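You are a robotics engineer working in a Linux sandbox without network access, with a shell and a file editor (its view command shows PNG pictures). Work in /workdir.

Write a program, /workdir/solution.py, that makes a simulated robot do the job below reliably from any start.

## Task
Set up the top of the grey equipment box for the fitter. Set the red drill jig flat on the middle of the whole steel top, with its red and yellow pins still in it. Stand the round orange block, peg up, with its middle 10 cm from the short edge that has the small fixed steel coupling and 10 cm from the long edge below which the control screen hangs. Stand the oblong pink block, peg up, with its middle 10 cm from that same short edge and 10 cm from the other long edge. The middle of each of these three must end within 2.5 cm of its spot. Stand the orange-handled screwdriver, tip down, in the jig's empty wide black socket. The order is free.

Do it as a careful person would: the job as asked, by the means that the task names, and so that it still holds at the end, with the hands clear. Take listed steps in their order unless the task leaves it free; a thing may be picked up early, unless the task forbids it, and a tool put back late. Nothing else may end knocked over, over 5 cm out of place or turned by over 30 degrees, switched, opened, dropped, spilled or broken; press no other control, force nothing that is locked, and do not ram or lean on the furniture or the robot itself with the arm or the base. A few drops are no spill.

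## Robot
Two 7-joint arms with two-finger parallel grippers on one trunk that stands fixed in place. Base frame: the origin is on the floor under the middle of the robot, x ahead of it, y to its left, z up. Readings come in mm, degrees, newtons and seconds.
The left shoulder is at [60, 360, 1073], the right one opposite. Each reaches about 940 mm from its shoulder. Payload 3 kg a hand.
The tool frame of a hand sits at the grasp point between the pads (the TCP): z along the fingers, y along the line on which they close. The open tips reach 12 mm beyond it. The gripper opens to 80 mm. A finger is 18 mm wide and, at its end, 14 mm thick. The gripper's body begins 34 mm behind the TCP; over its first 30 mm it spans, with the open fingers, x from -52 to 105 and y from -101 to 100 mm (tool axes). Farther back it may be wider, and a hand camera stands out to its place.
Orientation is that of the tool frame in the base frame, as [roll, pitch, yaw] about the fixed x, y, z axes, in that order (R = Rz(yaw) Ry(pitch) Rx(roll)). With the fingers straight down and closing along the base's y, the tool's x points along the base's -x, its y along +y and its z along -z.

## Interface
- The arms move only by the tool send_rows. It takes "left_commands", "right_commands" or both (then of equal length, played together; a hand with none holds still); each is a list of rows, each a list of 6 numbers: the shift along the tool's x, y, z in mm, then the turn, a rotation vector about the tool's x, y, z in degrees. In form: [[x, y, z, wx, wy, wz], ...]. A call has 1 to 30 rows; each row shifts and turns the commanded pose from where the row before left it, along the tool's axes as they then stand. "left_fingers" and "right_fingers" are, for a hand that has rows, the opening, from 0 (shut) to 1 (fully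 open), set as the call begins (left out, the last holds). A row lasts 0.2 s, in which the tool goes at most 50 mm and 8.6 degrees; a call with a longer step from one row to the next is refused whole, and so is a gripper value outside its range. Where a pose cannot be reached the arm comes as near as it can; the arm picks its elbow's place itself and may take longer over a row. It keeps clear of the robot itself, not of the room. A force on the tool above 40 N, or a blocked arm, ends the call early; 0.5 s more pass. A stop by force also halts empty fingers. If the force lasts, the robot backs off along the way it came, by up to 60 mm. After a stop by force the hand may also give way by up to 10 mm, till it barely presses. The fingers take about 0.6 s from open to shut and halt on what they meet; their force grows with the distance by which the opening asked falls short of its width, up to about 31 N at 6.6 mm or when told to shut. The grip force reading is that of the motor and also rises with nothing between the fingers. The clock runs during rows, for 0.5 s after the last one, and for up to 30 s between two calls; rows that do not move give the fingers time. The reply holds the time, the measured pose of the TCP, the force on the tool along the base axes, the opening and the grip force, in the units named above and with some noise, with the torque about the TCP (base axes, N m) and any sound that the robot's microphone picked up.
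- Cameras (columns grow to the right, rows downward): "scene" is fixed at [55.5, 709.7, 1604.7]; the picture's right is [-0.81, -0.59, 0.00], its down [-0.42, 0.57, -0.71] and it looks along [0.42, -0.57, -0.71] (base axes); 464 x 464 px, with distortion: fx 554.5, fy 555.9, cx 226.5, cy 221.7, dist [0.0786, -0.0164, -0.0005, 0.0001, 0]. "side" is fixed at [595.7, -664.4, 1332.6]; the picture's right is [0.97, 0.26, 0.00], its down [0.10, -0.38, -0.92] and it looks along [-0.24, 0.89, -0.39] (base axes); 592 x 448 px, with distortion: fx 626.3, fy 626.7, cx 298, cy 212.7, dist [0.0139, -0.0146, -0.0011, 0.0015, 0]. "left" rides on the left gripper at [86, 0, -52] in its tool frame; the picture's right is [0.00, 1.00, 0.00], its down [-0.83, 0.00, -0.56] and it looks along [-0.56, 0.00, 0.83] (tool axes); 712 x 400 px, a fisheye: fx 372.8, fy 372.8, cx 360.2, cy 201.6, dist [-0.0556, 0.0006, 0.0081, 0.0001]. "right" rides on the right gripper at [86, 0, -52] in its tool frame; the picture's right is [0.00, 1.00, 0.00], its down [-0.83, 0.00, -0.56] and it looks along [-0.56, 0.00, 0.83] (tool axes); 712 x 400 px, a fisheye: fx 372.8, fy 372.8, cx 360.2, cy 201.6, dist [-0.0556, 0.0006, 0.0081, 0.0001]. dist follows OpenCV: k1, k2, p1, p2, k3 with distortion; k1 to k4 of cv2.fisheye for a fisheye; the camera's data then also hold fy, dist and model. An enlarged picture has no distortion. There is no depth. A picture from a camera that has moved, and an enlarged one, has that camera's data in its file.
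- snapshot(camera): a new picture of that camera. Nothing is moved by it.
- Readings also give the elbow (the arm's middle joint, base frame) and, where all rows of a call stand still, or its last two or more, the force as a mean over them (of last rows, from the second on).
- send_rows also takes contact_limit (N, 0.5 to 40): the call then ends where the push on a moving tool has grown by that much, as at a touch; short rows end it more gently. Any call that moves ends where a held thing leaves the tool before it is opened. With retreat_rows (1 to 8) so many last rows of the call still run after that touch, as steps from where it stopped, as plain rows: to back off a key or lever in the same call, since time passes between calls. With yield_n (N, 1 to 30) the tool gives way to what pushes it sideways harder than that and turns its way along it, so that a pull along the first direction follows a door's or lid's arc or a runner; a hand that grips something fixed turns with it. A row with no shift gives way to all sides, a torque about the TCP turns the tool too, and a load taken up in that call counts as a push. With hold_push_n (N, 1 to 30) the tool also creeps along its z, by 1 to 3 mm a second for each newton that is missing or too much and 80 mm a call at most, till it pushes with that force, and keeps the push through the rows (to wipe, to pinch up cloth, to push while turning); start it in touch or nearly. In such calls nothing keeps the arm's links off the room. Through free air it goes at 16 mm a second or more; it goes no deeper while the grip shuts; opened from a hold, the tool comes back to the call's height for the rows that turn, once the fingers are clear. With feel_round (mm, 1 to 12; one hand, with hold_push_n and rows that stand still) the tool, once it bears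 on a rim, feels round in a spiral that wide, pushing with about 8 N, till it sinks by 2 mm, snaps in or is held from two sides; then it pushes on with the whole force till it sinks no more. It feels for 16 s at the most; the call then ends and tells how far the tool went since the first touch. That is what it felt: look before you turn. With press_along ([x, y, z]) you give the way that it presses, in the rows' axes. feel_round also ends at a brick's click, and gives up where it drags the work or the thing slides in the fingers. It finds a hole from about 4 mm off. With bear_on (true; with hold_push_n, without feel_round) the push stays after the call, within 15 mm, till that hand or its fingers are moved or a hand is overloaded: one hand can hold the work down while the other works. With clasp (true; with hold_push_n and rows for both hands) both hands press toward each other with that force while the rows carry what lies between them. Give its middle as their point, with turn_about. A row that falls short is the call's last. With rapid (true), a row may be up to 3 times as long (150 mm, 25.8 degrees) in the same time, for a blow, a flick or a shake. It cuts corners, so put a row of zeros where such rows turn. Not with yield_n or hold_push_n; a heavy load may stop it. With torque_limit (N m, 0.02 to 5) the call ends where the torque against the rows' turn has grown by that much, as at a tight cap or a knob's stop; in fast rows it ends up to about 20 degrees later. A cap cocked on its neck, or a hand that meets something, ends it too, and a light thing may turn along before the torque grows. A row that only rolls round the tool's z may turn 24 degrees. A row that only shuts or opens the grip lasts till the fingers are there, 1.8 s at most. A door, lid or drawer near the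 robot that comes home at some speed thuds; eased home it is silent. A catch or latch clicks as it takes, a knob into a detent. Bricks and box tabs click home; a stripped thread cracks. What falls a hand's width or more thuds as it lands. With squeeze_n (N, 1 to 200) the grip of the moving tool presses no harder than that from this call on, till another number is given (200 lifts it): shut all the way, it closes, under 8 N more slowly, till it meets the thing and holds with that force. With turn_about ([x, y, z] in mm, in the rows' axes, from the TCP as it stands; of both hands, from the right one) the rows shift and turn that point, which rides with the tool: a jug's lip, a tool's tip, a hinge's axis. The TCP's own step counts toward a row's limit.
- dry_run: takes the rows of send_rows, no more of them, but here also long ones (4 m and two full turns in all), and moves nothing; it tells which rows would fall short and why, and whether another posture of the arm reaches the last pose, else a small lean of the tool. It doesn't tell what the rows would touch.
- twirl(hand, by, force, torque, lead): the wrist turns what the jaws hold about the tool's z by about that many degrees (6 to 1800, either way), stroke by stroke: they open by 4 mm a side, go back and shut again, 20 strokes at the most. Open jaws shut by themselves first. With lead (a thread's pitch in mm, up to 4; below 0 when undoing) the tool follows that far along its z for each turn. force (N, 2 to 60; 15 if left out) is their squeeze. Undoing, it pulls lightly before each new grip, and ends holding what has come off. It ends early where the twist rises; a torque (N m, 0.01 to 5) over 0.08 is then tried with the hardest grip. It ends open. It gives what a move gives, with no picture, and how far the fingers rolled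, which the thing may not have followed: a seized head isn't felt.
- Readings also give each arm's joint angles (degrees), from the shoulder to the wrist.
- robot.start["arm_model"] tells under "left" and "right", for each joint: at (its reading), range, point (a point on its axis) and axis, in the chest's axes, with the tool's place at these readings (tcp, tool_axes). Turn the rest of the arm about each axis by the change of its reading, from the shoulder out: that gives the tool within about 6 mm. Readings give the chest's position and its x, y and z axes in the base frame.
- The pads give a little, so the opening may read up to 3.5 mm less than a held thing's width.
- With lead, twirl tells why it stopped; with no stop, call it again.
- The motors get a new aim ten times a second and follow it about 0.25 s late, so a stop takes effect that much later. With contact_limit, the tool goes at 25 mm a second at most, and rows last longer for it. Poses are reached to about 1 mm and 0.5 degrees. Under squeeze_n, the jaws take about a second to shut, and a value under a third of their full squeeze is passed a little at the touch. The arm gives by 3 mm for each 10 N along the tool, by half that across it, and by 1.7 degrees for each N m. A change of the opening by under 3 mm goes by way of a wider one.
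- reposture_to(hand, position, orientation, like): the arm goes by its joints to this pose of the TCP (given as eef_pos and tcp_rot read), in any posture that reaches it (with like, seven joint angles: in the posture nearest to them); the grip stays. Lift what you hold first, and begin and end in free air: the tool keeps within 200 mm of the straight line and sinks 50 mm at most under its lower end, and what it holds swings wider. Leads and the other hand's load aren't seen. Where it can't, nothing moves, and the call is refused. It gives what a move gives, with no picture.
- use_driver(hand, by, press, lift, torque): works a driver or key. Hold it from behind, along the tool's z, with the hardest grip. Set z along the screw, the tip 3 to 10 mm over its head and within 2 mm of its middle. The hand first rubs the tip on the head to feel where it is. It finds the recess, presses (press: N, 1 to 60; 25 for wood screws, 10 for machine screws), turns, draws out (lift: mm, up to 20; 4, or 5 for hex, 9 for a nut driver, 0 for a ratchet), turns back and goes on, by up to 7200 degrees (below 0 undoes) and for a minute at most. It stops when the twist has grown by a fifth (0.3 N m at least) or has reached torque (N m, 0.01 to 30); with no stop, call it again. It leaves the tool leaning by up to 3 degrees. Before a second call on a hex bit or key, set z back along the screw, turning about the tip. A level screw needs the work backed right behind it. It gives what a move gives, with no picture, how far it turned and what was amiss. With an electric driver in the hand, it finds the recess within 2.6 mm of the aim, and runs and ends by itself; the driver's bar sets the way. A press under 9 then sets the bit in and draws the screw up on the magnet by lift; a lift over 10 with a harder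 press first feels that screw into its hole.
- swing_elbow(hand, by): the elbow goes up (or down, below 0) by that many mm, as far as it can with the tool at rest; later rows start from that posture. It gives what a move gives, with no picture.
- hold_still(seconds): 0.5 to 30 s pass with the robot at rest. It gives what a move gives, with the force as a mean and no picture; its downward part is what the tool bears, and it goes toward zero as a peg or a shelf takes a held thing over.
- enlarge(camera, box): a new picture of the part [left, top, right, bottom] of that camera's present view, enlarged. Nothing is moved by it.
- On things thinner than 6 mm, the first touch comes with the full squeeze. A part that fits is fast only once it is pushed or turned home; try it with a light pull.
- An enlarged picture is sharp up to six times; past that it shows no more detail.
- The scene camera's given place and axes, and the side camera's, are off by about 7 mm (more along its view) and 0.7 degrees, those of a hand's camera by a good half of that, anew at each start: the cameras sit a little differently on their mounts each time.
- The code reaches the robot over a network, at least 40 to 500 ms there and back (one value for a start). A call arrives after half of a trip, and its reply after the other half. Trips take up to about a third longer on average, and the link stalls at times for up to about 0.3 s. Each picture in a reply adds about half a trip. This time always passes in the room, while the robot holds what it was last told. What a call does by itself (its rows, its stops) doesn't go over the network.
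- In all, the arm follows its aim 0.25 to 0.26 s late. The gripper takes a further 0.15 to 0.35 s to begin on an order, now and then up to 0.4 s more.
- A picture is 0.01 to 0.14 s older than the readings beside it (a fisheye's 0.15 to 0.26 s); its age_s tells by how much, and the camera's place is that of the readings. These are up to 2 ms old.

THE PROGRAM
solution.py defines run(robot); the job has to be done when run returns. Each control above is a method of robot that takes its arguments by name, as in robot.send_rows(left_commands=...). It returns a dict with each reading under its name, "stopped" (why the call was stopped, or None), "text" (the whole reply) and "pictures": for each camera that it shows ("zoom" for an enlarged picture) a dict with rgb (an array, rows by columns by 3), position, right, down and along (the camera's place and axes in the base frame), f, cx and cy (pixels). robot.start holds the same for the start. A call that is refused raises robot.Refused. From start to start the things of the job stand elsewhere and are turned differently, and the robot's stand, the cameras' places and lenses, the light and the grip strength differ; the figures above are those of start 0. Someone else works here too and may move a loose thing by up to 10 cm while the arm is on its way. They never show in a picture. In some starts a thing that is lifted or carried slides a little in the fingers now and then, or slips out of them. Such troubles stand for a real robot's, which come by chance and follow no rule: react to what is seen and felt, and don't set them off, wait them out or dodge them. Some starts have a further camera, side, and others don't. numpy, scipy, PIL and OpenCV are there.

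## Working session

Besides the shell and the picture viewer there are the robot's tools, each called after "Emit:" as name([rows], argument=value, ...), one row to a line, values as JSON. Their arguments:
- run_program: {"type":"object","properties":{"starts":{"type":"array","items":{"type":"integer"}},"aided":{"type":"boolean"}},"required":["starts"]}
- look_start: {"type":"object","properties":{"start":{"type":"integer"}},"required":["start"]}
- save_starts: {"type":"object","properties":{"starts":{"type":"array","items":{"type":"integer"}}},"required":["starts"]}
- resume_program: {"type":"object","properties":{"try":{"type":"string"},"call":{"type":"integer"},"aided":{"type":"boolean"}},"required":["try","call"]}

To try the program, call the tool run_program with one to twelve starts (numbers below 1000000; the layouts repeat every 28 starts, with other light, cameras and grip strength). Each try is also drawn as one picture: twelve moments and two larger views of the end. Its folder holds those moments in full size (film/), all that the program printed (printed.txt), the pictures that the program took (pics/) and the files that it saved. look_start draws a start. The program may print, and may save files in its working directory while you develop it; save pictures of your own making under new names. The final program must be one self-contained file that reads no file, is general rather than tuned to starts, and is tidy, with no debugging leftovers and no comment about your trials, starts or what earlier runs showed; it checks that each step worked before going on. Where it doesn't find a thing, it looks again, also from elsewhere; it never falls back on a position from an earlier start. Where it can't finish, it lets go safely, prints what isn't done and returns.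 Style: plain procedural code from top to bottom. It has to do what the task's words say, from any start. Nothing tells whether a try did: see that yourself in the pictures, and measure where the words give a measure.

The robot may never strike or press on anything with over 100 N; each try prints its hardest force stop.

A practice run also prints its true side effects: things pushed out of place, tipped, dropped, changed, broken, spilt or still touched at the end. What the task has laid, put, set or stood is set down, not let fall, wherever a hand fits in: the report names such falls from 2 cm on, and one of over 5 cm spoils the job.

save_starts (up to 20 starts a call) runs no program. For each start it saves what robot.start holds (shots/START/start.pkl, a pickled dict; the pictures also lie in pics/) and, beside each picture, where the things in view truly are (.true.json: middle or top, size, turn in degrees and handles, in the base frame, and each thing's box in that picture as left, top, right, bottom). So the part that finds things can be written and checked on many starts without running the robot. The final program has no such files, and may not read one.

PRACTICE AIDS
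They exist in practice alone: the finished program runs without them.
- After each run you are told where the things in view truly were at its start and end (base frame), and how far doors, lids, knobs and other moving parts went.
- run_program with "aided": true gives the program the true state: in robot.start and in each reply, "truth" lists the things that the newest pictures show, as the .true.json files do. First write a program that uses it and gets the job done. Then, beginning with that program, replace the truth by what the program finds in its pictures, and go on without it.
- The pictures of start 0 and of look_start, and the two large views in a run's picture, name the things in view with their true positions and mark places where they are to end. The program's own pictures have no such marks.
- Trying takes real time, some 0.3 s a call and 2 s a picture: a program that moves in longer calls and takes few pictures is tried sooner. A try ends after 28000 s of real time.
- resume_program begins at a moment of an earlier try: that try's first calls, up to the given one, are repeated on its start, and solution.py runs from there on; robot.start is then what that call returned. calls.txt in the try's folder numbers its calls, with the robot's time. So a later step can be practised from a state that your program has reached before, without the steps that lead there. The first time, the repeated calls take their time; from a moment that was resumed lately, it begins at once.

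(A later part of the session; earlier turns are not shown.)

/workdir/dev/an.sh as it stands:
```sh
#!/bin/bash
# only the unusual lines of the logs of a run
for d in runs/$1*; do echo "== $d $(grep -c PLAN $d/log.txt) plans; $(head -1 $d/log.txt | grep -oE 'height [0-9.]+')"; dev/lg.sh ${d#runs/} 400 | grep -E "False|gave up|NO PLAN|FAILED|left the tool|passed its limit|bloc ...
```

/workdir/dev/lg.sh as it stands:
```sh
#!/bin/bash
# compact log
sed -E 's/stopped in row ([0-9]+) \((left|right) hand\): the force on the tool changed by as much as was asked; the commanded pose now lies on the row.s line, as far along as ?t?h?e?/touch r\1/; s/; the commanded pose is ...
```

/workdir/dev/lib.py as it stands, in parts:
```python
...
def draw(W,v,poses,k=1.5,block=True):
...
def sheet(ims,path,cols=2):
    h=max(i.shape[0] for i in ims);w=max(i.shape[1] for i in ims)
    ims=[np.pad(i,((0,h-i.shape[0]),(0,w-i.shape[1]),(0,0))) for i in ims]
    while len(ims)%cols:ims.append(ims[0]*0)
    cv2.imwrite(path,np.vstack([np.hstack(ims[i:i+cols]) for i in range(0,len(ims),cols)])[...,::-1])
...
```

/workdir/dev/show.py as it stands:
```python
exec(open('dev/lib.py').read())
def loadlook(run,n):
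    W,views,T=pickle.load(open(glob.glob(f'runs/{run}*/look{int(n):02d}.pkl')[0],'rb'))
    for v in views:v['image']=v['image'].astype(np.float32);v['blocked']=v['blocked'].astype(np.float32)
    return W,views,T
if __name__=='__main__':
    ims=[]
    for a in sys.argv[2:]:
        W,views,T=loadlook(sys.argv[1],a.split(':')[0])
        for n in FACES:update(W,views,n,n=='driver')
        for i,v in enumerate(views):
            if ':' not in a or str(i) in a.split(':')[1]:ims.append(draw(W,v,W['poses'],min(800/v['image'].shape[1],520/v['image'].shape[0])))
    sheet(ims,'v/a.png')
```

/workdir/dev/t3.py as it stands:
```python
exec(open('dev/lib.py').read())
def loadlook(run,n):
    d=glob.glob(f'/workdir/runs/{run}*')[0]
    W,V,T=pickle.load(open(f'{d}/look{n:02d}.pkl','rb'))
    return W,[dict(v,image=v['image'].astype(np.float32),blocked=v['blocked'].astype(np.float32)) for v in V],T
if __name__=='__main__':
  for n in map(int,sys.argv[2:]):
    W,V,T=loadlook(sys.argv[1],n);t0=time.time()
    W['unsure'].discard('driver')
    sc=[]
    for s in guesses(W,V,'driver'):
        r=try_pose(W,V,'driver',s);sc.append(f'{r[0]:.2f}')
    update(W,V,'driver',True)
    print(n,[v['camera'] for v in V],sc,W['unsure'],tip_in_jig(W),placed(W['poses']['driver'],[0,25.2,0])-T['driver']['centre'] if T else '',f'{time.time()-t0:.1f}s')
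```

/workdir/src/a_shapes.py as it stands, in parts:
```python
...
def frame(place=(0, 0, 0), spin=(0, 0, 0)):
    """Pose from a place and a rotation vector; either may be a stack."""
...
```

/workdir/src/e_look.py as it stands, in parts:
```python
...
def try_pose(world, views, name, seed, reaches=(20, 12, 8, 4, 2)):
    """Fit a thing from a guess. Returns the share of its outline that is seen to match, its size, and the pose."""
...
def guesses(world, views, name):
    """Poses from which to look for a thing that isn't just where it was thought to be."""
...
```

```bash
cd /workdir; grep -c "no side" runs/017*/log.txt | paste - - - -; dev/an.sh 017 170; for d in runs/017*; do echo ${d#runs/017_} $(grep -c "touch r" <(dev/lg.sh ${d#runs/} | sed -n '/ tip /,$p')); done | paste - - - - - - - -; dev/lg.sh 017_start195 400 | sed -n '/PLAN driver/,$p' | grep -v plan_stand | sed -E 's/ True .*(driver:[^ ]*).* \| (jig \[[^]]*\]).*(driver \[[^]]*\]( tilt[0-9]+)?).*/ \1 | \2 \3/' | cut -c1-130 | head -50
```

```text
runs/017_start142/log.txt:0	runs/017_start179/log.txt:1	runs/017_start184/log.txt:0	runs/017_start187/log.txt:1
runs/017_start188/log.txt:1	runs/017_start189/log.txt:0	runs/017_start193/log.txt:0	runs/017_start195/log.txt:1
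== runs/017_start142 4 plans; height 865.9
== runs/017_start179 4 plans; 
== runs/017_start184 4 plans; height 866.8
== runs/017_start187 4 plans; 
== runs/017_start188 5 plans; 
== runs/017_start189 4 plans; height 866.5
[54s/120] survey True jig [1.1 1.3] oblong [2. 1.1] round [0.5 1.5] driver? [-440.4 -446.5 0.5] packs [4.4 2.2] height 866.5 pads [array([0.5, 1.1, -0.6]), array([-0.9, 0
[76s/140] look 10 driver None jig:0.90/141 oblong:0.85/68 round:0.86/62 driver:0.00/7>0.82/79 packs:0.86/125
== runs/017_start193 4 plans; height 865.6
[243s/349] follow False right [-2.9 7.3 53.9] [-0.2 0.1 -0.3] [74.8, 72.6, -24.5, 26.9, -39.3, 118.6, -69.7] 0 mm and 0.0 degrees)
== runs/017_start195 5 plans; 
[344s/532] seat False
[345s/542] plan_stand None
start142 6	start179 1	start184 4	start187 1	start188 1	start189 3	start193 1	start195 19
[188s/299] PLAN driver left h-90 t-27 at[403.5 254.5 885. ] c31 az-130 lev27 camDN
[199s/313] look 19 ['driver'] driver:0.92/229 | jig [-0.6 -1.1] driver [0.2 -0.7 1.1]
[208s/321] reach True [0.1 0.2 -0.1] [-0. -0. -0.]
[210s/323] fingers left 0 -> 29.4 42.4 [-0.1, -0.2, 1.3]
[212s/333] look 20 ['driver'] driver:0.84/162 | jig [-0.6 -1.1] driver [-0. 0.7 1.3]
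[220s/351] look 21 ['driver'] driver:0.77/322>0.77/322 | jig [-0.6 -1.1] driver [-0.7 -1. 4.3] tilt90
[220s/351] tip [-150.4 -95.2 64.7] 0.24336022370189225
[228s/369] look 22 ['driver'] driver:0.72/341>0.75/345 | jig [-0.6 -1.1] driver [-0.6 -1.8 3.7] tilt90
[228s/369] tip [-1.1 -5.4 58. ] 0.5585638791242848
[243s/386] stop left touch r5 [557. 348.6 983. ] [-0.6, -0.2, 1.0] [-0.01, -0.01, -0.01] 29.4
[244s/399] look 23 ['driver'] driver:0.74/268>0.78/44 | jig [-0.6 -1.1] driver [18.8 153.8 -87.8] tilt90
[254s/407] stop left touch r5 [559.8 348.9 982.9] [0.2, -0.5, 0.5] [0.0, -0.01, 0.0] 29.4
[255s/418] look 24 ['driver'] driver:0.80/50 | jig [-0.6 -1.1] driver [17.6 167.4 -93.4] tilt90
[265s/427] stop left touch r9 [558. 351.3 976. ] [0.7, -0.3, -0.1] [-0.04, -0.02, -0.01] 29.4
[272s/435] stop left touch r9 [555.4 352.4 976. ] [0.4, -0.1, -0.9] [-0.01, -0.04, 0.03] 29.4
[276s/442] stop left touch r5 [553.7 348.2 982.9] [1.5, -0.2, -0.4] [-0.01, -0.03, 0.01] 29.4
[282s/447] stop left touch r4 [555.4 346.2 983. ] [0.4, 0.2, -0.3] [-0.02, 0.04, -0.02] 29.4
[287s/454] stop left touch r4 [558.1 345.1 983.2] [-1.2, 0.4, -0.4] [-0.05, 0.01, 0.01] 29.4
[292s/460] stop left touch r4 [562.6 348.9 983.2] [0.3, 0.0, 0.8] [0.0, 0.0, 0.01] 29.4
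[293s/472] look 25 ['driver'] driver:0.76/44>0.78/50 | jig [-0.6 -1.1] driver [14.6 182.6 -99.2] tilt90
[301s/479] stop left touch r4 [561.3 351.6 982.9] [-0.2, -0.9, -0.5] [0.02, -0.03, 0.03] 29.4
[306s/486] stop left touch r4 [558.6 354.6 982.9] [-0.3, -0.5, 0.6] [0.01, -0.01, 0.0] 29.4
[312s/493] stop left touch r4 [554.9 353.1 982.9] [-0.1, 0.1, -0.3] [-0.03, -0.03, 0.02] 29.4
[317s/501] stop left touch r4 [552.8 352.2 983. ] [0.1, 0.2, 0.4] [-0.05, -0.01, -0.03] 29.4
[321s/506] stop left touch r4 [550.8 348. 983. ] [-0.7, -0.3, -0.7] [0.0, -0.02, 0.02] 29.4
[325s/510] stop left touch r5 [552.4 345.6 983.2] [0.2, 0.0, 0.2] [-0.02, 0.01, 0.01] 29.4
[331s/517] stop left touch r4 [555.7 343.5 983.1] [-0.2, -0.4, 0.0] [-0.02, 0.02, 0.0] 29.4
[336s/523] stop left touch r4 [558.1 343.4 983. ] [-0.6, -0.5, 0.0] [0.03, 0.0, 0.02] 29.4
[341s/529] stop left touch r4 [561.3 345.6 983.2] [0.1, -0.2, -0.3] [0.02, 0.0, 0.0] 29.4
[344s/532] seat False
[345s/541] look 26 ['driver'] driver:0.28/77>0.78/50 | jig [-0.6 -1.1] driver [15.8 172.2 -115.9] tilt90
[360s/555] stop left touch r13 [403.6 252.3 883.9] [0.6, -0.1, -2.0] [-0.03, 0.0, 0.01] 29.4
[361s/556] fingers left 53.4 -> 53.8 0.1 [0.1, 0.4, 0.5]
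[365s/562] look 27 ['driver'] driver:0.10/115>0.92/229 | jig [-0.6 -1.1] driver [0.1 -0.1 1.1]
[365s/564] PLAN driver left h-90 t-27 at[403.9 230.2 885. ] c38 az-90 lev27 camDN
[370s/570] look 28 ['driver'] driver:0.91/237 | jig [-0.6 -1.1] driver [-0.1 -0.1 1.1]
[384s/579] reach True [0.1 0. 0.1] [-0. -0.2 0.3]
[385s/581] fingers left 0 -> 29.5 42.9 [0.1, -0.2, 0.3]
[386s/588] look 29 ['driver'] driver:0.95/175 | jig [-0.6 -1.1] driver [0.6 0.2 1.4]
[394s/603] look 30 ['driver'] driver:0.79/338>0.81/327 | jig [-0.6 -1.1] driver [-0.1 1. 2.9] tilt90
[394s/603] tip [-151. -91.6 63.2] 0.9043090841606396
[402s/618] look 31 ['driver'] driver:0.74/351>0.81/350 | jig [-0.6 -1.1] driver [0.4 3.4 3.2] tilt90
[402s/618] tip [0.4 3.8 57.6] 2.263350658230425
[417s/633] stop left touch r10 [553.8 350.4 998.7] [0.9, -0.8, 0.1] [0.02, -0.04, -0.02] 29.5
[417s/633] seat True
[418s/635] fingers left 53.5 -> 53.3 0.1 [-0.1, 0.7, 0.5]
[428s/645] look 32 ('round', 'jig', 'oblong', 'driver') driver:0.85/133 | jig [-0.8 -0.3] driver [-1.2 -1.5 1.1] tilt90
[428s/645] tip [-0.7 -2. -0.5] 0.5461958632950361
[431s/649] END
```

```bash
cd /workdir; export OMP_NUM_THREADS=1 OPENBLAS_NUM_THREADS=1; dev/lg.sh 017_start193 400 | tail -8 | cut -c1-170; dev/lg.sh 017_start189 300 | head -3; cat dev/t5.py
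```

```text
[241s/348] follow True right [-3.9 8.6 9.6] [-0.2 -0.1 -0.1] [70.0, 74.0, -6.9, 23.5, -54.5, 121.6, -67.6] 
[243s/349] follow False right [-2.9 7.3 53.9] [-0.2 0.1 -0.3] [74.8, 72.6, -24.5, 26.9, -39.3, 118.6, -69.7] 0 mm and 0.0 degrees)
right joints allow a turn about the tool's z of: [190.0, -140.0]
chest position: [-0.3, 0.0, 1073.1]
chest axes: [[1.0, 0.0, 0.0002], [0.0, 1.0, -0.0001], [-0.0002, 0.0001, 1.0]]
[250s/358] look 23 ('round', 'jig', 'oblong', 'driver') True jig:0.95/254 oblong:0.75/147>0.75/147 round:0.91/104 driver:0.87/181 packs:0.89/210 | jig [0.9 0.3] oblong [0
[250s/358] tip [0.1 -2.2 -0.6] 0.1060771006562478
[253s/362] END
[54s/120] survey True jig [1.1 1.3] oblong [2. 1.1] round [0.5 1.5] driver? [-440.4 -446.5 0.5] packs [4.4 2.2] height 866.5 pads [array([0.5, 1.1, -0.6]), array([-0.9, 0.8, -1.1])] top [503.3 -73.1 866.5] -0.0
[76s/140] look 10 driver None jig:0.90/141 oblong:0.85/68 round:0.86/62 driver:0.00/7>0.82/79 packs:0.86/125 | jig [1.1 1.3] oblong [2. 1.1] round [0.5 1.5] driver [0.2 1.3 0.5] packs [4.4 2.2]
[76s/141] PLAN round right h6 t-10 at[331. 194.6 922.7] c28 lift9 turn0 to[378.8 -317. ]
exec(open('dev/t3.py').read().split("if __name__")[0])
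CEN={'jig':[0,0,21],'round':[0,0,41.5],'oblong':[0,0,41.5],'driver':[0,25.2,0],'packs':[0,0,26]}
aim_camera=lambda *a:False
def resurvey(run):
    W,V,T=loadlook(run,1);views=list(V)
    import re
    first=int(re.search(r'look (\d+)',open(glob.glob(f'runs/{run}*/log.txt')[0]).read())[1])
    for n in range(2,first):
        _,V,T=loadlook(run,n);views+=V
    W['holding']=None;t0=time.time();ok=survey(W,views,0)
    o=f'{run} {ok} h{W["height"]:.1f} '
    for n in JOB:o+=f"{n} {np.linalg.norm((placed(W['poses'][n],CEN[n])-T[n]['centre'])[:2]):.1f} "
    top=frame([*T['jig']['centre'][:2],866],[0,0,T['jig']['yaw']])@frame([-110,-50,0]);o+='top '+err(W['top'],top)+' goals '+' '.join('%.1f'%np.linalg.norm((placed(top,SPOTS[n])-placed(W['top'],SPOTS[n]))[:2]) for n in SPOTS)
    for c in W['cameras']:
        r=fit(W,[v for v in views if v['camera']==c],dict(W['poses']),list(JOB),(2,),FIXED);a=np.sum(list(r.values()),0);o+=f' | {c} {a[0]/max(a[1],1):.2f}'
    print(o,f'{time.time()-t0:.0f}s',flush=True);return W
if __name__=='__main__':
    for d in sorted(sum((glob.glob(f'runs/{a}*') for a in sys.argv[1:]),[])):
        W=resurvey(d[5:]);pickle.dump({k:W[k] for k in('mounts','height','pad shifts')},open(d+'/recal.pkl','wb'))
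```

```bash
cd /workdir; export OMP_NUM_THREADS=1 OPENBLAS_NUM_THREADS=1; dev/lg.sh 017_start193 400 | grep -B9 "follow True right \[-3.9" | cut -c1-140 | grep -v plan_stand; grep -h "PLAN driver" runs/017_start193/log.txt; cat > dev/t8.py <<'E'
exec(open('dev/show.py').read().split("if __name__")[0])
W,V,T=loadlook('017_start189',1);views=list(V)
for n in range(2,8):
    W2,V,T=loadlook('017_start189',n);views+=V
print([v['camera'] for v in views])
W3=loadlook('017_start189',8)[0];print(W3['poses']['driver'][:3,3],W3['unsure'],'top' in W3,T['driver'])
W3['poses'].pop('driver')
for s in guesses(W3,views,'driver'):
    r=try_pose(W3,views,'driver',s)
    if r[0]>.2 or abs(s[2,1])<.01:print(s[:3,3],round(r[0],2),r[1],r[2][:3,3])
true=frame([*T['driver']['centre'][:2],W3['height']],[0,0,T['driver']['yaw']])@frame([0,-25.2,13])
print(try_pose(W3,views,'driver',true)[:2])
W3['poses']['driver']=true
sheet([cv2.resize(draw(W3,v,{'driver':true},1),None,fx=.6,fy=.6) for v in views],'v/a.png',4)
E
python dev/t8.py
```

```text
[220s/320] look 21 ['driver'] True jig:0.96/298 oblong:0.84/54 round:0.92/115 driver:0.94/370 packs:0.58/14 | jig [1. -0.3] oblong [0.8 -0.5
[220s/320] tip [-149.9 -86.4 58.3] 0.7641744147775854
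[227s/334] look 22 ['driver'] True jig:0.96/353 oblong:0.82/79 round:0.90/91 driver:0.94/390 packs:0.88/137 | jig [1. -0.3] oblong [0.8 -0.5
[227s/334] tip [0.9 -1. 58.6] 0.5450339973539639
[238s/344] stop right touch r12 [503.5 158.1 974.5] [0.1, -0.7, -0.2] [0.02, -0.02, 0.0] 29.5
[238s/344] seat True
[239s/345] fingers right 53.5 -> 53.5 0.0 [0.1, 0.3, 0.8]
[241s/348] follow True right [-3.9 8.6 9.6] [-0.2 -0.1 -0.1] [70.0, 74.0, -6.9, 23.5, -54.5, 121.6, -67.6] 
[180s/257] PLAN driver right h90 t20 at[358.3  67.4 883.7] c23 az-60 lev20 camUP
['scene', 'right', 'left', 'side', 'right', 'right', 'right', 'right', 'left', 'left']
[ -71.14 -502.58  879.  ] set() False {'name': 'torque driver', 'centre': [354.0, -77.0, 879.0], 'size': [30.0, 170.0, 26.0], 'yaw': 0.0, 'tilt': 0, 'foot_top_z': [866.0, 892.0]}
[360.45 -98.87 879.  ] 0.68 458 [ 354.86 -100.7   879.  ]
[360.45 -98.87 879.  ] 0.5 447 [ 355.   -100.84  879.  ]
(np.float64(0.6773504273504274), 458)
```

View /workdir/v/a.png

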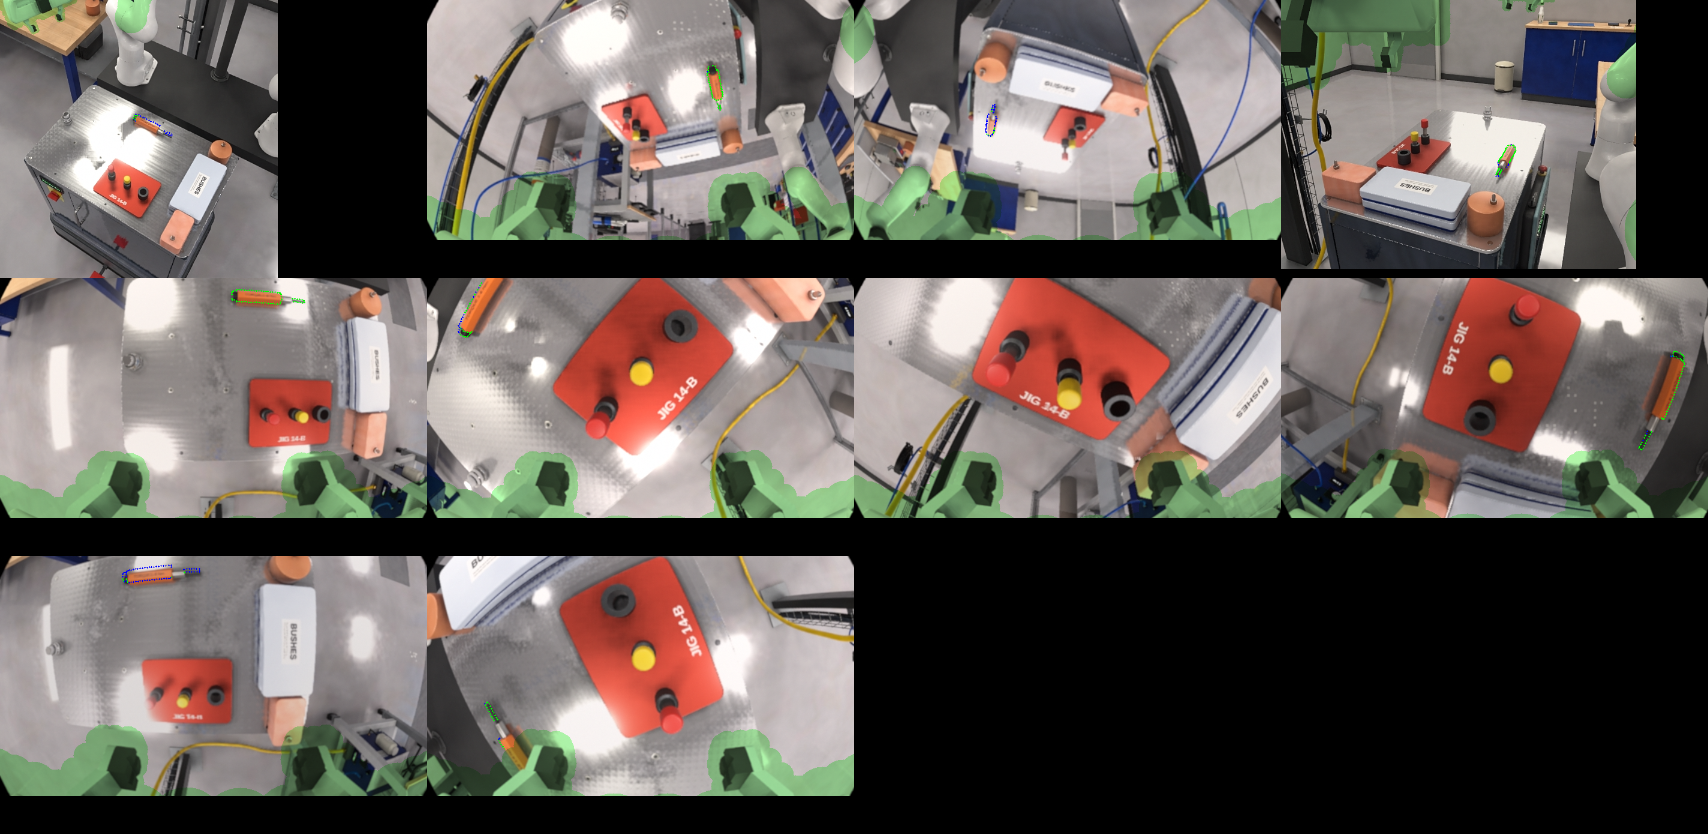

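```bash
cd /workdir && wc -l src/*.py && cat src/e_look.py
```

```text
  220 src/a_shapes.py
   89 src/b_arms.py
  299 src/c_vision.py
  121 src/d_move.py
  163 src/e_look.py
  279 src/f_plan.py
  238 src/g_act.py
 1409 total

# ---------------------------------------------------------------- looking

def take_views(world, cameras, zoom_on=None):
    """New pictures; with zoom_on, a camera that is far from that point gives an enlarged one."""
    command(world, "hold_still", seconds=0.5)
    views = []
    for camera in cameras:
        view = make_view(world, camera, world["robot"].snapshot(camera=camera)["pictures"][camera])
        if zoom_on is not None and np.linalg.norm(zoom_on - view["position"]) > 300:
            pixel, half = project(world, view, zoom_on), 140 * view["f"] / np.linalg.norm(zoom_on - view["position"])
            size = view["blocked"].shape[::-1]
            if (pixel > 0).all() and (pixel < size).all():
                box = np.clip([pixel - half, pixel + half], 0, size).astype(int).ravel().tolist()
                view = make_view(world, camera, world["robot"].enlarge(camera=camera, box=box)["pictures"]["zoom"])
        views.append(view)
    return views


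def freedoms(world, name, seed):
    """The ways in which a thing may differ from a guess, likeliest first, each with the guess made to suit."""
    if name != "driver":
        return [(FLAT, seed)]
    if world["holding"]:
        across = grip_pose(world, world["holding"][0])[:3, 1]
        skew_axis = np.cross(across, seed[:3, 1])
        skew_axis /= np.linalg.norm(skew_axis)
        between_pads = FREE - np.outer(np.r_[0, 0, 0, skew_axis], np.r_[0, 0, 0, skew_axis])
        return [(between_pads, moved(seed, spin=skew_axis * np.degrees(np.arcsin(across @ seed[:3, 1]))))]
    lying = abs(seed[2, 1]) < 0.01 and abs(seed[2, 3] - world["height"] - HANDLE_RADIUS) < 1.5
    return [(FLAT, seed), (FREE, seed)] if lying else [(FREE, seed)]


def try_pose(world, views, name, seed, reaches=(20, 12, 8, 4, 2)):
    """Fit a thing from a guess. Returns the share of its outline that is seen to match, its size, and the pose."""
    trials = []
    for freedom, guess in freedoms(world, name, seed):
        if not trials or trials[0][0] < 0.65:
            poses = {thing: pose for thing, pose in world["poses"].items() if thing not in world["unsure"]}
            poses[name] = guess
            matched, count = fit(world, views, poses, [name], reaches, freedom)[name]
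            trials.append((matched / (count + 10) - 0.1 * len(trials), count, poses[name]))
    return max(trials, key=lambda trial: trial[0])


def guesses(world, views, name):
    """Poses from which to look for a thing that isn't just where it was thought to be."""
    old, seeds = world["poses"].get(name), []
    if old is not None and name == "driver" and world["holding"]:
        across = grip_pose(world, world["holding"][0])[:3, 1]
        seeds += [moved(old, old[:3, 1] * slide) for slide in (-30, -15, 15, 30)]
        seeds += [moved(old, spin=across * angle) for angle in (-24, -12, 12, 24)]
    elif name == "driver" and "jig" in world["poses"] and "top" in world:
        pivot = frame(placed(world["poses"]["jig"], SOCKET_FLOOR) + upward(32))
        seeds += [pivot @ frame(spin=upward(heading)) @ frame(spin=[LEAN - 90, 0, 0]) @ frame([0, 32, 0] - TIP)
                  for heading in range(0, 360, 30)]
    if old is not None and name not in world["unsure"]:
        return seeds + search_thing(world, views, name, old[:3, 3], 220)
    return seeds + search_thing(world, views, name, world["middle"], 450 if "top" in world else 700)


def differs(name, first, last):
    """Whether two poses of a thing are farther apart than a fit to poor views may err."""
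    shift, spin = difference(first, last)
    return np.linalg.norm(shift) > 8 or np.linalg.norm(spin) > 8 and name != "round"


def update(world, views, name, wanted, enough=0.5):
    """Bring a thing's pose up to date. A wanted thing that doesn't show clearly is marked as unsure.

    A thing that is only seen in passing keeps its pose unless the pictures clearly show that it has moved.
    """
    best = (0.0, 0, None)
    if name in world["poses"]:
        best = try_pose(world, views, name, world["poses"][name], (8, 4, 2, 1.5))
        if not wanted and best[1] < (80 if best[0] > 0.5 else 30):
            return
    if best[0] < (0.8 if wanted else 0.65):
        for seed in guesses(world, views, name):
            trial = try_pose(world, views, name, seed)
            if trial[0] > best[0] + 0.03 and trial[1] >= (30 if wanted else 80):
                best = trial
    if best[0] > enough:
        if wanted or name in world["unsure"] or differs(name, world["poses"][name], best[2]):
            world["poses"][name] = best[2]
        world["unsure"].discard(name)
    elif wanted:
        world["unsure"].add(name)


def look(world, wanted, cameras=HANDS, zoom_on=None):
    """Take pictures and update all things. True if the wanted ones were seen."""
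    views = take_views(world, cameras, zoom_on)
    for name in FACES:
        update(world, views, name, name in wanted)
    return not world["unsure"] & set(wanted)


def calibrate_pads(world, hand, views):
    """Measure where the open pads are in the tool frame, as this hand's camera sees them."""
    shifts = []
    for view in views:
        if view["camera"] == hand:
            poses = {"pads": view["tool"]}
            bare = dict(view, blocked=np.full_like(view["blocked"], 1e4))
            matched, count = fit(world, [bare], poses, ["pads"], (5, 3, 2, 1, 1), SHIFT_ONLY)["pads"]
            if matched > 0.6 * count > 0:
                shifts.append(placed(np.linalg.inv(view["tool"]), poses["pads"][:3, 3]))
    if shifts:
        world["pad shifts"][hand] = frame(np.median(shifts, 0))


def survey(world, views, swing):
    """Add pictures from several sides, calibrate the cameras on the things, and find the top and its coupling."""
    for name in FACES:
        update(world, views, name, True, 0.2)
    if not set(JOB) - world["unsure"]:
        world["middle"] = world["middle"] + [0, 8 * swing, 0]
    else:
        world["middle"] = search_top(world, views)[0][:3, 3]
    centre = world["poses"]["jig"][:3, 3] if "jig" in world["poses"] else world["middle"]
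    for hand, side in zip(HANDS[::-1], (-1, 1)):
        bearing = azimuth(centre - world["arms"][hand]["point"][0]) + swing
        for aim in ((world["middle"] + [0, 120 * side, 0], 480, swing, -25), (centre, 280, bearing - 80, -15),
                    (centre, 260, bearing, 15), (centre, 280, bearing + 80, -15)):
            if aim_camera(world, hand, *aim):
                views += take_views(world, [hand])

    for enough in (0.2, 0.45):
        for name in FACES:
            update(world, views, name, True, enough)
        names = [name for name in JOB if name not in world["unsure"]]
        if not names:
            return False
        far = [view for view in views if view["camera"] not in HANDS]
        fit(world, far, world["poses"], names, (45, 30, 18, 10), FIXED, world["cameras"])
        fit(world, views, world["poses"], names, (10, 6, 3, 2, 1.5, 1.5), FLAT, world["cameras"])
    for hand in HANDS:
        calibrate_pads(world, hand, views)

    top, strength = search_top(world, views)
    ends = [top, top @ frame(spin=upward(180))]
    contrasts = [coupling_contrast(world, views, end) for end in ends]
    if strength < 0.1 or max(contrasts) < max(3, 1.5 * min(contrasts)):
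        return False
    world["top"] = ends[np.argmax(contrasts)]
    world["middle"] = top[:3, 3]
    world["poses"]["coupling"] = world["top"] @ frame(COUPLING)
    update(world, views, "packs", True, 0.45)
    return True


def look_elsewhere(world, name, attempt):
    """Look for a thing with both hands, from sides that change with each attempt."""
    target = world["poses"][name][:3, 3] if name in world["poses"] and attempt % 2 == 0 else world["middle"]
    views = []
    for hand, side in zip(HANDS, (1, -1)):
        if aim_camera(world, hand, target, 330 + 120 * (attempt % 2), side * (35 * attempt % 140 - 70), -10):
            views += take_views(world, [hand])
    views += take_views(world, [camera for camera in world["cameras"] if camera not in HANDS])
    for thing in FACES:
        update(world, views, thing, thing == name or thing in world["unsure"])
```

```bash
cd /workdir && cat src/c_vision.py
```

```text
# ---------------------------------------------------------------- pictures

def make_view(world, camera, picture):
    """A picture with its camera's data and, for each pixel, how far away the robot blocks the view."""
    view = {key: value for key, value in picture.items() if key != "rgb"}
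    view.update(camera=camera, image=np.asarray(picture["rgb"], np.float32), frame=frame(picture["position"]))
    view["frame"][:3, :3] = np.column_stack([picture["right"], picture["down"], picture["along"]])
    view["blocked"] = np.full(view["image"].shape[:2], 1e4, np.float32)
    view["tool"] = tool_pose(world, camera) if camera in HANDS else None
    balls = robot_balls(world)
    local = placed(np.linalg.inv(camera_pose(world, view)), balls[:, :3])
    distances, pixels = np.linalg.norm(local, axis=1), project(world, view, balls[:, :3])
    for index in np.argsort(-distances):
        if local[index, 2] > 30 + balls[index, 3] and np.abs(pixels[index]).max() < 5e3:
            radius = view["f"] * balls[index, 3] / distances[index]
            cv2.circle(view["blocked"], tuple(map(int, pixels[index])), int(radius) + 1, distances[index], -1)
    return view


def camera_pose(world, view):
    return view["frame"] @ frame(*np.split(world["mounts"][view["camera"]], 2))


def project(world, view, points):
    pose = camera_pose(world, view)
    local = (points - pose[:3, 3]) @ pose[:3, :3]
    flat = local[..., :2] / np.maximum(local[..., 2:], 1e-3)
    radius = np.maximum(np.hypot(flat[..., :1], flat[..., 1:]), 1e-9)
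    dist, usable = view.get("dist"), radius < 3.0
    if dist is not None and view.get("model") == "fisheye":
        angle = np.arctan(radius)
        flat = flat * (angle * np.polyval([*dist[3::-1], 1], angle ** 2) / radius)
    elif dist is not None:
        usable, skew = radius < 1.1, np.array([dist[3], dist[2]])
        scale = np.polyval([dist[4], dist[1], dist[0], 1], radius ** 2) + 2 * (flat @ skew)[..., None]
        flat = flat * scale + radius ** 2 * skew
    return np.where(usable, flat * [view["f"], view.get("fy", view["f"])] + [view["cx"], view["cy"]], -1e4)


def sample(image, pixels, mode=cv2.INTER_LINEAR):
    return cv2.remap(image, pixels.astype(np.float32), None, mode, borderMode=cv2.BORDER_REPLICATE)


def in_sight(view, points, pixels):
    """Which of a grid of points are in the picture and not behind the robot."""
    rows, columns = view["blocked"].shape
    inside = (pixels.min(-1) > 5) & (pixels[..., 0] < columns - 6) & (pixels[..., 1] < rows - 6)
    distance = np.linalg.norm(points - view["position"], axis=-1)
    return inside & (sample(view["blocked"], pixels, cv2.INTER_NEAREST) > distance)


def behind(origin, points, part, pose):
    """Which points a part hides from origin."""
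    normals = part["planes"][:, :3] @ pose[:3, :3].T
    height = normals @ (origin - pose[:3, 3]) + part["planes"][:, 3]
    slope = (points - origin) @ normals.T + 1e-9
    crossing = -height / slope
    return np.where(slope < 0, crossing, 0).max(1) < np.where(slope > 0, crossing, 1).min(1)


# ---------------------------------------------------------------- fitting shapes to edges

def silhouette(view, camera, part, pose):
    """Points on the outline of a part as a camera sees it, with the directions outward and along."""
    corners = placed(pose, part["corners"])
    local = (corners - camera[:3, 3]) @ camera[:3, :3]
    if local[:, 2].min() < 15:
        return None
    order = cv2.convexHull((local[:, :2] / local[:, 2:]).astype(np.float32), returnPoints=False)[:, 0]
    ring = corners[np.append(order, order[0])]
    run = np.r_[0, np.cumsum(np.linalg.norm(np.diff(ring, axis=0), axis=1))]
    count = int(np.clip(run[-1] * view["f"] / np.linalg.norm(local.mean(0)) / 4, 8, 200))
    at = (np.arange(count) + 0.5) * run[-1] / count
    side = np.searchsorted(run, at) - 1
    along = (ring[side + 1] - ring[side]) / np.diff(run)[side, None]
    points = ring[side] + along * (at - run[side])[:, None]
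    outward = np.cross(along, points - camera[:3, 3])
    outward /= np.linalg.norm(outward, axis=1, keepdims=True)
    return points, outward * np.sign(((points - corners.mean(0)) * outward).sum(1, keepdims=True)), along


def find_edges(world, view, poses, name, reach):
    """A row for each visible outline point: place, outward, offset of the edge seen, pixels per mm, weight."""
    camera, found = camera_pose(world, view), [np.zeros((0, 9))]
    for part in SHAPES[name]:
        edge = None if part["cue"] is None else silhouette(view, camera, part, poses[name])
        if edge is None:
            continue
        points, outward, along = edge
        pixels, ahead, beyond = project(world, view, np.stack([points, points + 0.1 * along, points + 0.1 * outward]))
        keep = in_sight(view, points[None], pixels[None])[0] & (points[:, 2] > world["height"] + 3)
        for thing, pose in poses.items():
            for blocker in SHAPES[thing]:
                if blocker is not part and keep.any():
                    keep[keep] = ~behind(camera[:3, 3], points[keep] + outward[keep], blocker, pose)
        if not keep.any():
            continue
        points, outward, pixels, ahead, beyond = (rows[keep] for rows in (points, outward, pixels, ahead, beyond))
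        normal = (ahead - pixels)[:, ::-1] * [1, -1]
        normal /= np.maximum(np.linalg.norm(normal, axis=1, keepdims=True), 1e-9)
        scale = 10 * ((beyond - pixels) * normal).sum(1)
        normal, scale = normal * np.sign(scale)[:, None], np.maximum(np.abs(scale), 1e-6)
        half = int(np.clip(reach * np.median(scale), 3, 60) * 2)
        steps = np.arange(-half - 4, half + 5) * 0.5
        colours = sample(view["image"], pixels[:, None] + steps[:, None] * normal[:, None])
        profile = colours @ np.transpose(part["cue"])
        drop = sum(profile[:, 3 - k:-3 - k] - profile[:, 3 + k:len(steps) - 3 + k] for k in (1, 2, 3)).max(2) / 3
        peaks = drop[:, 1:-1] * (drop[:, 1:-1] >= np.maximum(drop[:, :-2], drop[:, 2:]))
        best = 1 + np.argmax(peaks * (1 - 0.3 * (steps[4:-4] / steps[-5]) ** 2), 1)
        before, peak, after = (drop[np.arange(len(best)), best + k] for k in (-1, 0, 1))
        offset = steps[3 + best] + np.clip((after - before) / np.maximum(2 * peak - before - after, 1e-6), -2, 2) / 4
        weight = np.clip((peak - 8) / 25, 0, 1) * (peak >= np.maximum(before, after))
        found.append(np.c_[points, outward, offset / scale, scale, weight])
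    return np.vstack(found)


# What a fit may change: shift along x, y, z and turn about them.
FLAT, SHIFT_ONLY = np.diag([1, 1, 0, 0, 0, 1]), np.diag([1, 1, 1, 0, 0, 0])
FREE, FIXED = np.eye(6), np.zeros((6, 6))
MOUNT_DOUBT = {"left": (4, 0.4), "right": (4, 0.4), "scene": (8, 0.7), "side": (8, 0.7)}


def fit(world, views, poses, names, reaches, freedom=FLAT, cameras=()):
    """Move the named poses onto the edges seen; with cameras, also their mounts and the top's height.

    Returns for each name how many outline points have an edge on them, and how many are in sight.
    """
    size = 6 * (len(names) + len(cameras)) + 1
    stiffness = np.concatenate([np.tile([0.05, 0.05, 0.05, 0.02, 0.02, 0.02], len(names)),
                                *(5 / np.repeat(MOUNT_DOUBT[camera], 3) ** 2 for camera in cameras), [0.05]])
    for reach in reaches:
        edges, slopes, owners = [], [], []
        for view, (index, name) in itertools.product(views, enumerate(names)):
            edge = find_edges(world, view, poses, name, reach)
            points, outward, slope = edge[:, :3], edge[:, 3:6], np.zeros((len(edge), size))
            lever = np.radians(np.cross(points - poses[name][:3, 3], outward))
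            slope[:, 6 * index:6 * index + 6] = np.c_[outward, lever] @ freedom
            if view["camera"] in cameras:
                at, camera = 6 * (len(names) + cameras.index(view["camera"])), camera_pose(world, view)
                lever = np.radians(np.cross(points - camera[:3, 3], outward))
                slope[:, at:at + 6] = -np.c_[outward @ camera[:3, :3], lever @ camera[:3, :3]]
                slope[:, -1] = outward[:, 2] * freedom.any()
            edges.append(edge)
            slopes.append(slope)
            owners += [index] * len(edge)
        slopes, (offsets, scales, weights) = np.vstack(slopes), np.vstack(edges)[:, 6:].T
        pull = -stiffness * np.concatenate([np.zeros(6 * len(names)), *(world["mounts"][c] for c in cameras), [0]])
        noise, step = np.hypot(0.25, 0.5 / scales), np.zeros(size)
        for softness in (1.0, 0.5, 0.25, 0.12, 0.12):
            misfit = (offsets - slopes @ step) / np.maximum(1.5 * noise, softness * reach)
            weighted = slopes.T * weights / (noise * (1 + misfit ** 2)) ** 2
            step = np.linalg.solve(weighted @ slopes + np.diag(stiffness), weighted @ offsets + pull)
        changes = step[:-1].reshape(-1, 6)
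        world["height"] += step[-1]
        for name, change in zip(names, changes):
            poses[name] = moved(poses[name], change[:3] + upward(step[-1]), change[3:])
        for camera, change in zip(cameras, changes[len(names):]):
            world["mounts"][camera] = world["mounts"][camera] + change
    on_edge = (weights > 0.2) & (np.abs(offsets - slopes @ step) < 1.2 + 1 / scales)
    return {name: (on_edge[np.equal(owners, index)].sum(), owners.count(index)) for index, name in enumerate(names)}


# ---------------------------------------------------------------- searching

# Usual value and spread of warmth, (red - blue) / red, and of hue, (green - blue) / (red - blue).
COLOURS = {"jig": (0.58, 0.18, 0.11, 0.10), "round": (0.47, 0.13, 0.35, 0.10),
           "oblong": (0.35, 0.13, 0.28, 0.10), "driver": (0.62, 0.22, 0.34, 0.10)}
GLARE_WARMTH, GLARE_HUE = 0.09, 0.7  # what the blocks fade to where they glare
# Width, length, corner radius and height of the face that shows a thing's colour from above.
FACES = {"jig": (149, 199, 12, 12), "oblong": (114, 70, 12, 60), "round": (76, 76, 38, 60),
         "driver": (26, 98, 2, 18), "packs": (229, 114, 12, 53)}
CELL = 5.0


def likeness(view, name):
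    """How well each pixel has the colour of a thing, from 0 to 1."""
    if name not in view:
        image = cv2.blur(view["image"], (2, 2))
        some = image[::4, ::4].reshape(-1, 3)
        level = some.mean(1)
        grey = np.vstack([some[(level > 60) & (level < 220) & (np.ptp(some, axis=1) < 0.3 * level)], [128] * 3])
        red, green, blue = np.moveaxis(image / np.median(grey / grey.mean(1, keepdims=True), 0), 2, 0)
        warmth, hue = (red - blue) / (red + 15), (green - blue) / np.maximum(red - blue, 1)
        for thing, (usual_warmth, warmth_spread, usual_hue, hue_spread) in COLOURS.items():
            glare = np.clip((image[..., 1] - 180) / 65, 0, 1) * (thing in BLOCKS)
            cold = (warmth - usual_warmth * (1 - glare) - GLARE_WARMTH * glare) / (warmth_spread * (1 - glare / 2))
            odd = (hue - usual_hue * (1 - glare) - GLARE_HUE * glare) / (hue_spread * (1 + 1.5 * glare))
            view[thing] = np.float32(np.exp(-(cold ** 2 + odd ** 2) / 2) * (warmth > 0.12 - 0.08 * glare))
        view["packs"] = np.float32(np.clip((image @ PALE[0]) / np.median(grey @ PALE[0]) - 1, 0, 0.5) * 2)
    return view[name]


def ground_grid(middle, half, z, cell):
    line = np.arange(-half, half + 1, cell)
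    return np.stack(np.broadcast_arrays(middle[0] + line[:, None], middle[1] + line, z), -1)


def stamp(width, length, corner, yaw, half):
    corners = placed(frame(spin=upward(yaw)), np.insert(outline(width, length, corner), 2, 0, axis=1))
    mask = np.zeros((2 * half + 1, 2 * half + 1), np.uint8)
    cv2.fillConvexPoly(mask, np.int32((corners[:, 1::-1] / CELL + half) * 16), 255, cv2.LINE_AA, 4)
    return np.float32(mask) / 255


def search_thing(world, views, name, middle, half):
    """Poses in which a thing's face, lying flat near middle, best covers its colour."""
    width, length, corner, z = FACES[name]
    grid = ground_grid(middle, half, world["height"] + z, CELL)
    total, seen = np.zeros((2, *grid.shape[:2]), np.float32)
    for view in views:
        pixels = project(world, view, grid)
        sight = in_sight(view, grid, pixels)
        total += sample(likeness(view, name), pixels) * sight
        seen += sight
    evidence = total / (seen + 0.3)
    if "top" in world:
        evidence[inside_top(world["top"], grid) < -30] = 0
    for block in BLOCKS:
        if block != name and block in world["poses"] and block not in world["unsure"]:
            local = np.abs(placed(np.linalg.inv(world["poses"][block]), grid))
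            evidence[(local[..., :2] < SHAPES[block][0]["half"][:2]).all(-1)] = 0
    size, matches = int(np.hypot(width, length) / 2 / CELL) + 5, []
    for yaw in range(0, 1 if name == "round" else 180, 6):
        face = stamp(width, length, corner, yaw, size)
        ring = stamp(width + 30, length + 30, corner + 15, yaw, size) - face
        kernel = face / face.sum() - 0.7 * ring / ring.sum()
        score = cv2.filter2D(evidence, -1, kernel, borderType=cv2.BORDER_CONSTANT)
        matches.append((score.max(), yaw, grid.reshape(-1, 3)[score.argmax()]))
    best = int(np.argmax([match[0] for match in matches]))
    choices = matches[best % 5::5] if name == "oblong" else [matches[best]]
    flips = (0, 180) if name in ("jig", "driver") else (0,)
    return [frame(place + upward(HANDLE_RADIUS * (name == "driver") - z), upward(yaw + flip))
            for score, yaw, place in choices for flip in flips if score > 0.08]


def edge_field(world, views, grid, blur):
    """Edges that the views agree on in the plane of a grid, as complex numbers of twice their angle."""
    total, seen = np.zeros(grid.shape[:2], complex), np.zeros(grid.shape[:2])
    for view in views:
        pixels = project(world, view, grid)
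        grey = sample(cv2.GaussianBlur(view["image"].mean(2), (0, 0), blur), pixels)
        grey = np.log(cv2.GaussianBlur(grey, (0, 0), 0.8) + 30)
        slope = cv2.Sobel(grey, -1, 0, 1) + 1j * cv2.Sobel(grey, -1, 1, 0)
        sight = cv2.erode(np.uint8(in_sight(view, grid, pixels)), np.ones((5, 5)))
        total += sight * slope ** 2 / (np.abs(slope) ** 2 + 0.2 ** 2)
        seen += sight
    return total / (seen + 1)


def search_top(world, views):
    """Pose of the outline of the top round the things found, and how well its weaker pair of sides shows."""
    ring = outline(TOP_WIDTH, TOP_LENGTH, TOP_CORNER) @ [1, 1j]
    ring = np.append(ring, ring[0])
    run = np.r_[0, np.cumsum(np.abs(np.diff(ring)))]
    rim = np.interp(np.linspace(0, run[-1], 560, endpoint=False), run, ring)
    across = -np.exp(2j * np.angle(np.roll(rim, -1) - np.roll(rim, 1)))

    places = np.array([world["poses"][name][:3, 3] for name in JOB if name in world["poses"]])
    grid = ground_grid(np.median(places, 0), 747.5, world["height"], CELL)
    spectrum, matches = np.fft.fft2(edge_field(world, views, grid, 1.0)), []
    for turn in np.exp(1j * np.radians(np.arange(0, 180, 2))):
        kernel = np.zeros(spectrum.shape, complex)
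        cells = np.round(rim * turn / CELL)
        kernel[cells.real.astype(int), cells.imag.astype(int)] = across * turn ** 2
        score = np.fft.ifft2(spectrum * np.fft.fft2(kernel).conj()).real / np.count_nonzero(kernel)
        for place in places:
            local = ((place - grid)[..., :2] @ [1, 1j]) / turn
            score -= 0.1 * ((np.abs(local.real) > TOP_WIDTH / 2) | (np.abs(local.imag) > TOP_LENGTH / 2))
        matches.append((score.max(), turn, grid.reshape(-1, 3)[score.argmax()]))
    _, rough_turn, middle = max(matches, key=lambda match: match[0])

    field = edge_field(world, views, ground_grid(middle, 450, world["height"], 2.0), 0.7)
    shifts, matches = (np.arange(-10, 11)[:, None] + 1j * np.arange(-10, 11)).ravel(), []
    for turn in rough_turn * np.exp(1j * np.radians(np.arange(-2, 2.1, 0.2))):
        cells = np.round((shifts[:, None] + rim * turn + 450 + 450j) / 2.0)
        match = (field[cells.real.astype(int), cells.imag.astype(int)] * np.conj(across * turn ** 2)).real
        best = match.mean(1).argmax()
        matches.append((match[best], turn, shifts[best]))
    match, turn, shift = max(matches, key=lambda match: match[0].mean())
    strength = min(match[across.real > 0.9].mean(), match[across.real < -0.9].mean())
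    return frame(middle + [shift.real, shift.imag, 0], upward(np.angle(turn, deg=True))), strength


def coupling_contrast(world, views, top):
    """How much more rugged the pictures are at the coupling's place than on the steel beside it."""
    middle, ratios = placed(top, COUPLING), []
    if gaps(world["poses"].items(), middle[None] + upward(10)).min() < 5:
        return 0.0
    for view in views:
        grey, ruggedness = np.log(view["image"].mean(2) + 30), []
        for offset in (0, 0, 22), (-70, 15, 0), (70, 15, 0):
            grid = ground_grid(placed(top, COUPLING + offset), 14, world["height"] + offset[2], 2.0)
            pixels = project(world, view, grid)
            ruggedness.append(sample(grey, pixels).std() if in_sight(view, grid, pixels).all() else np.nan)
        if not np.isnan(ruggedness).any():
            ratios.append(ruggedness[0] / (min(ruggedness[1:]) + 0.01))
    return np.median(ratios) if ratios else 0.0
```

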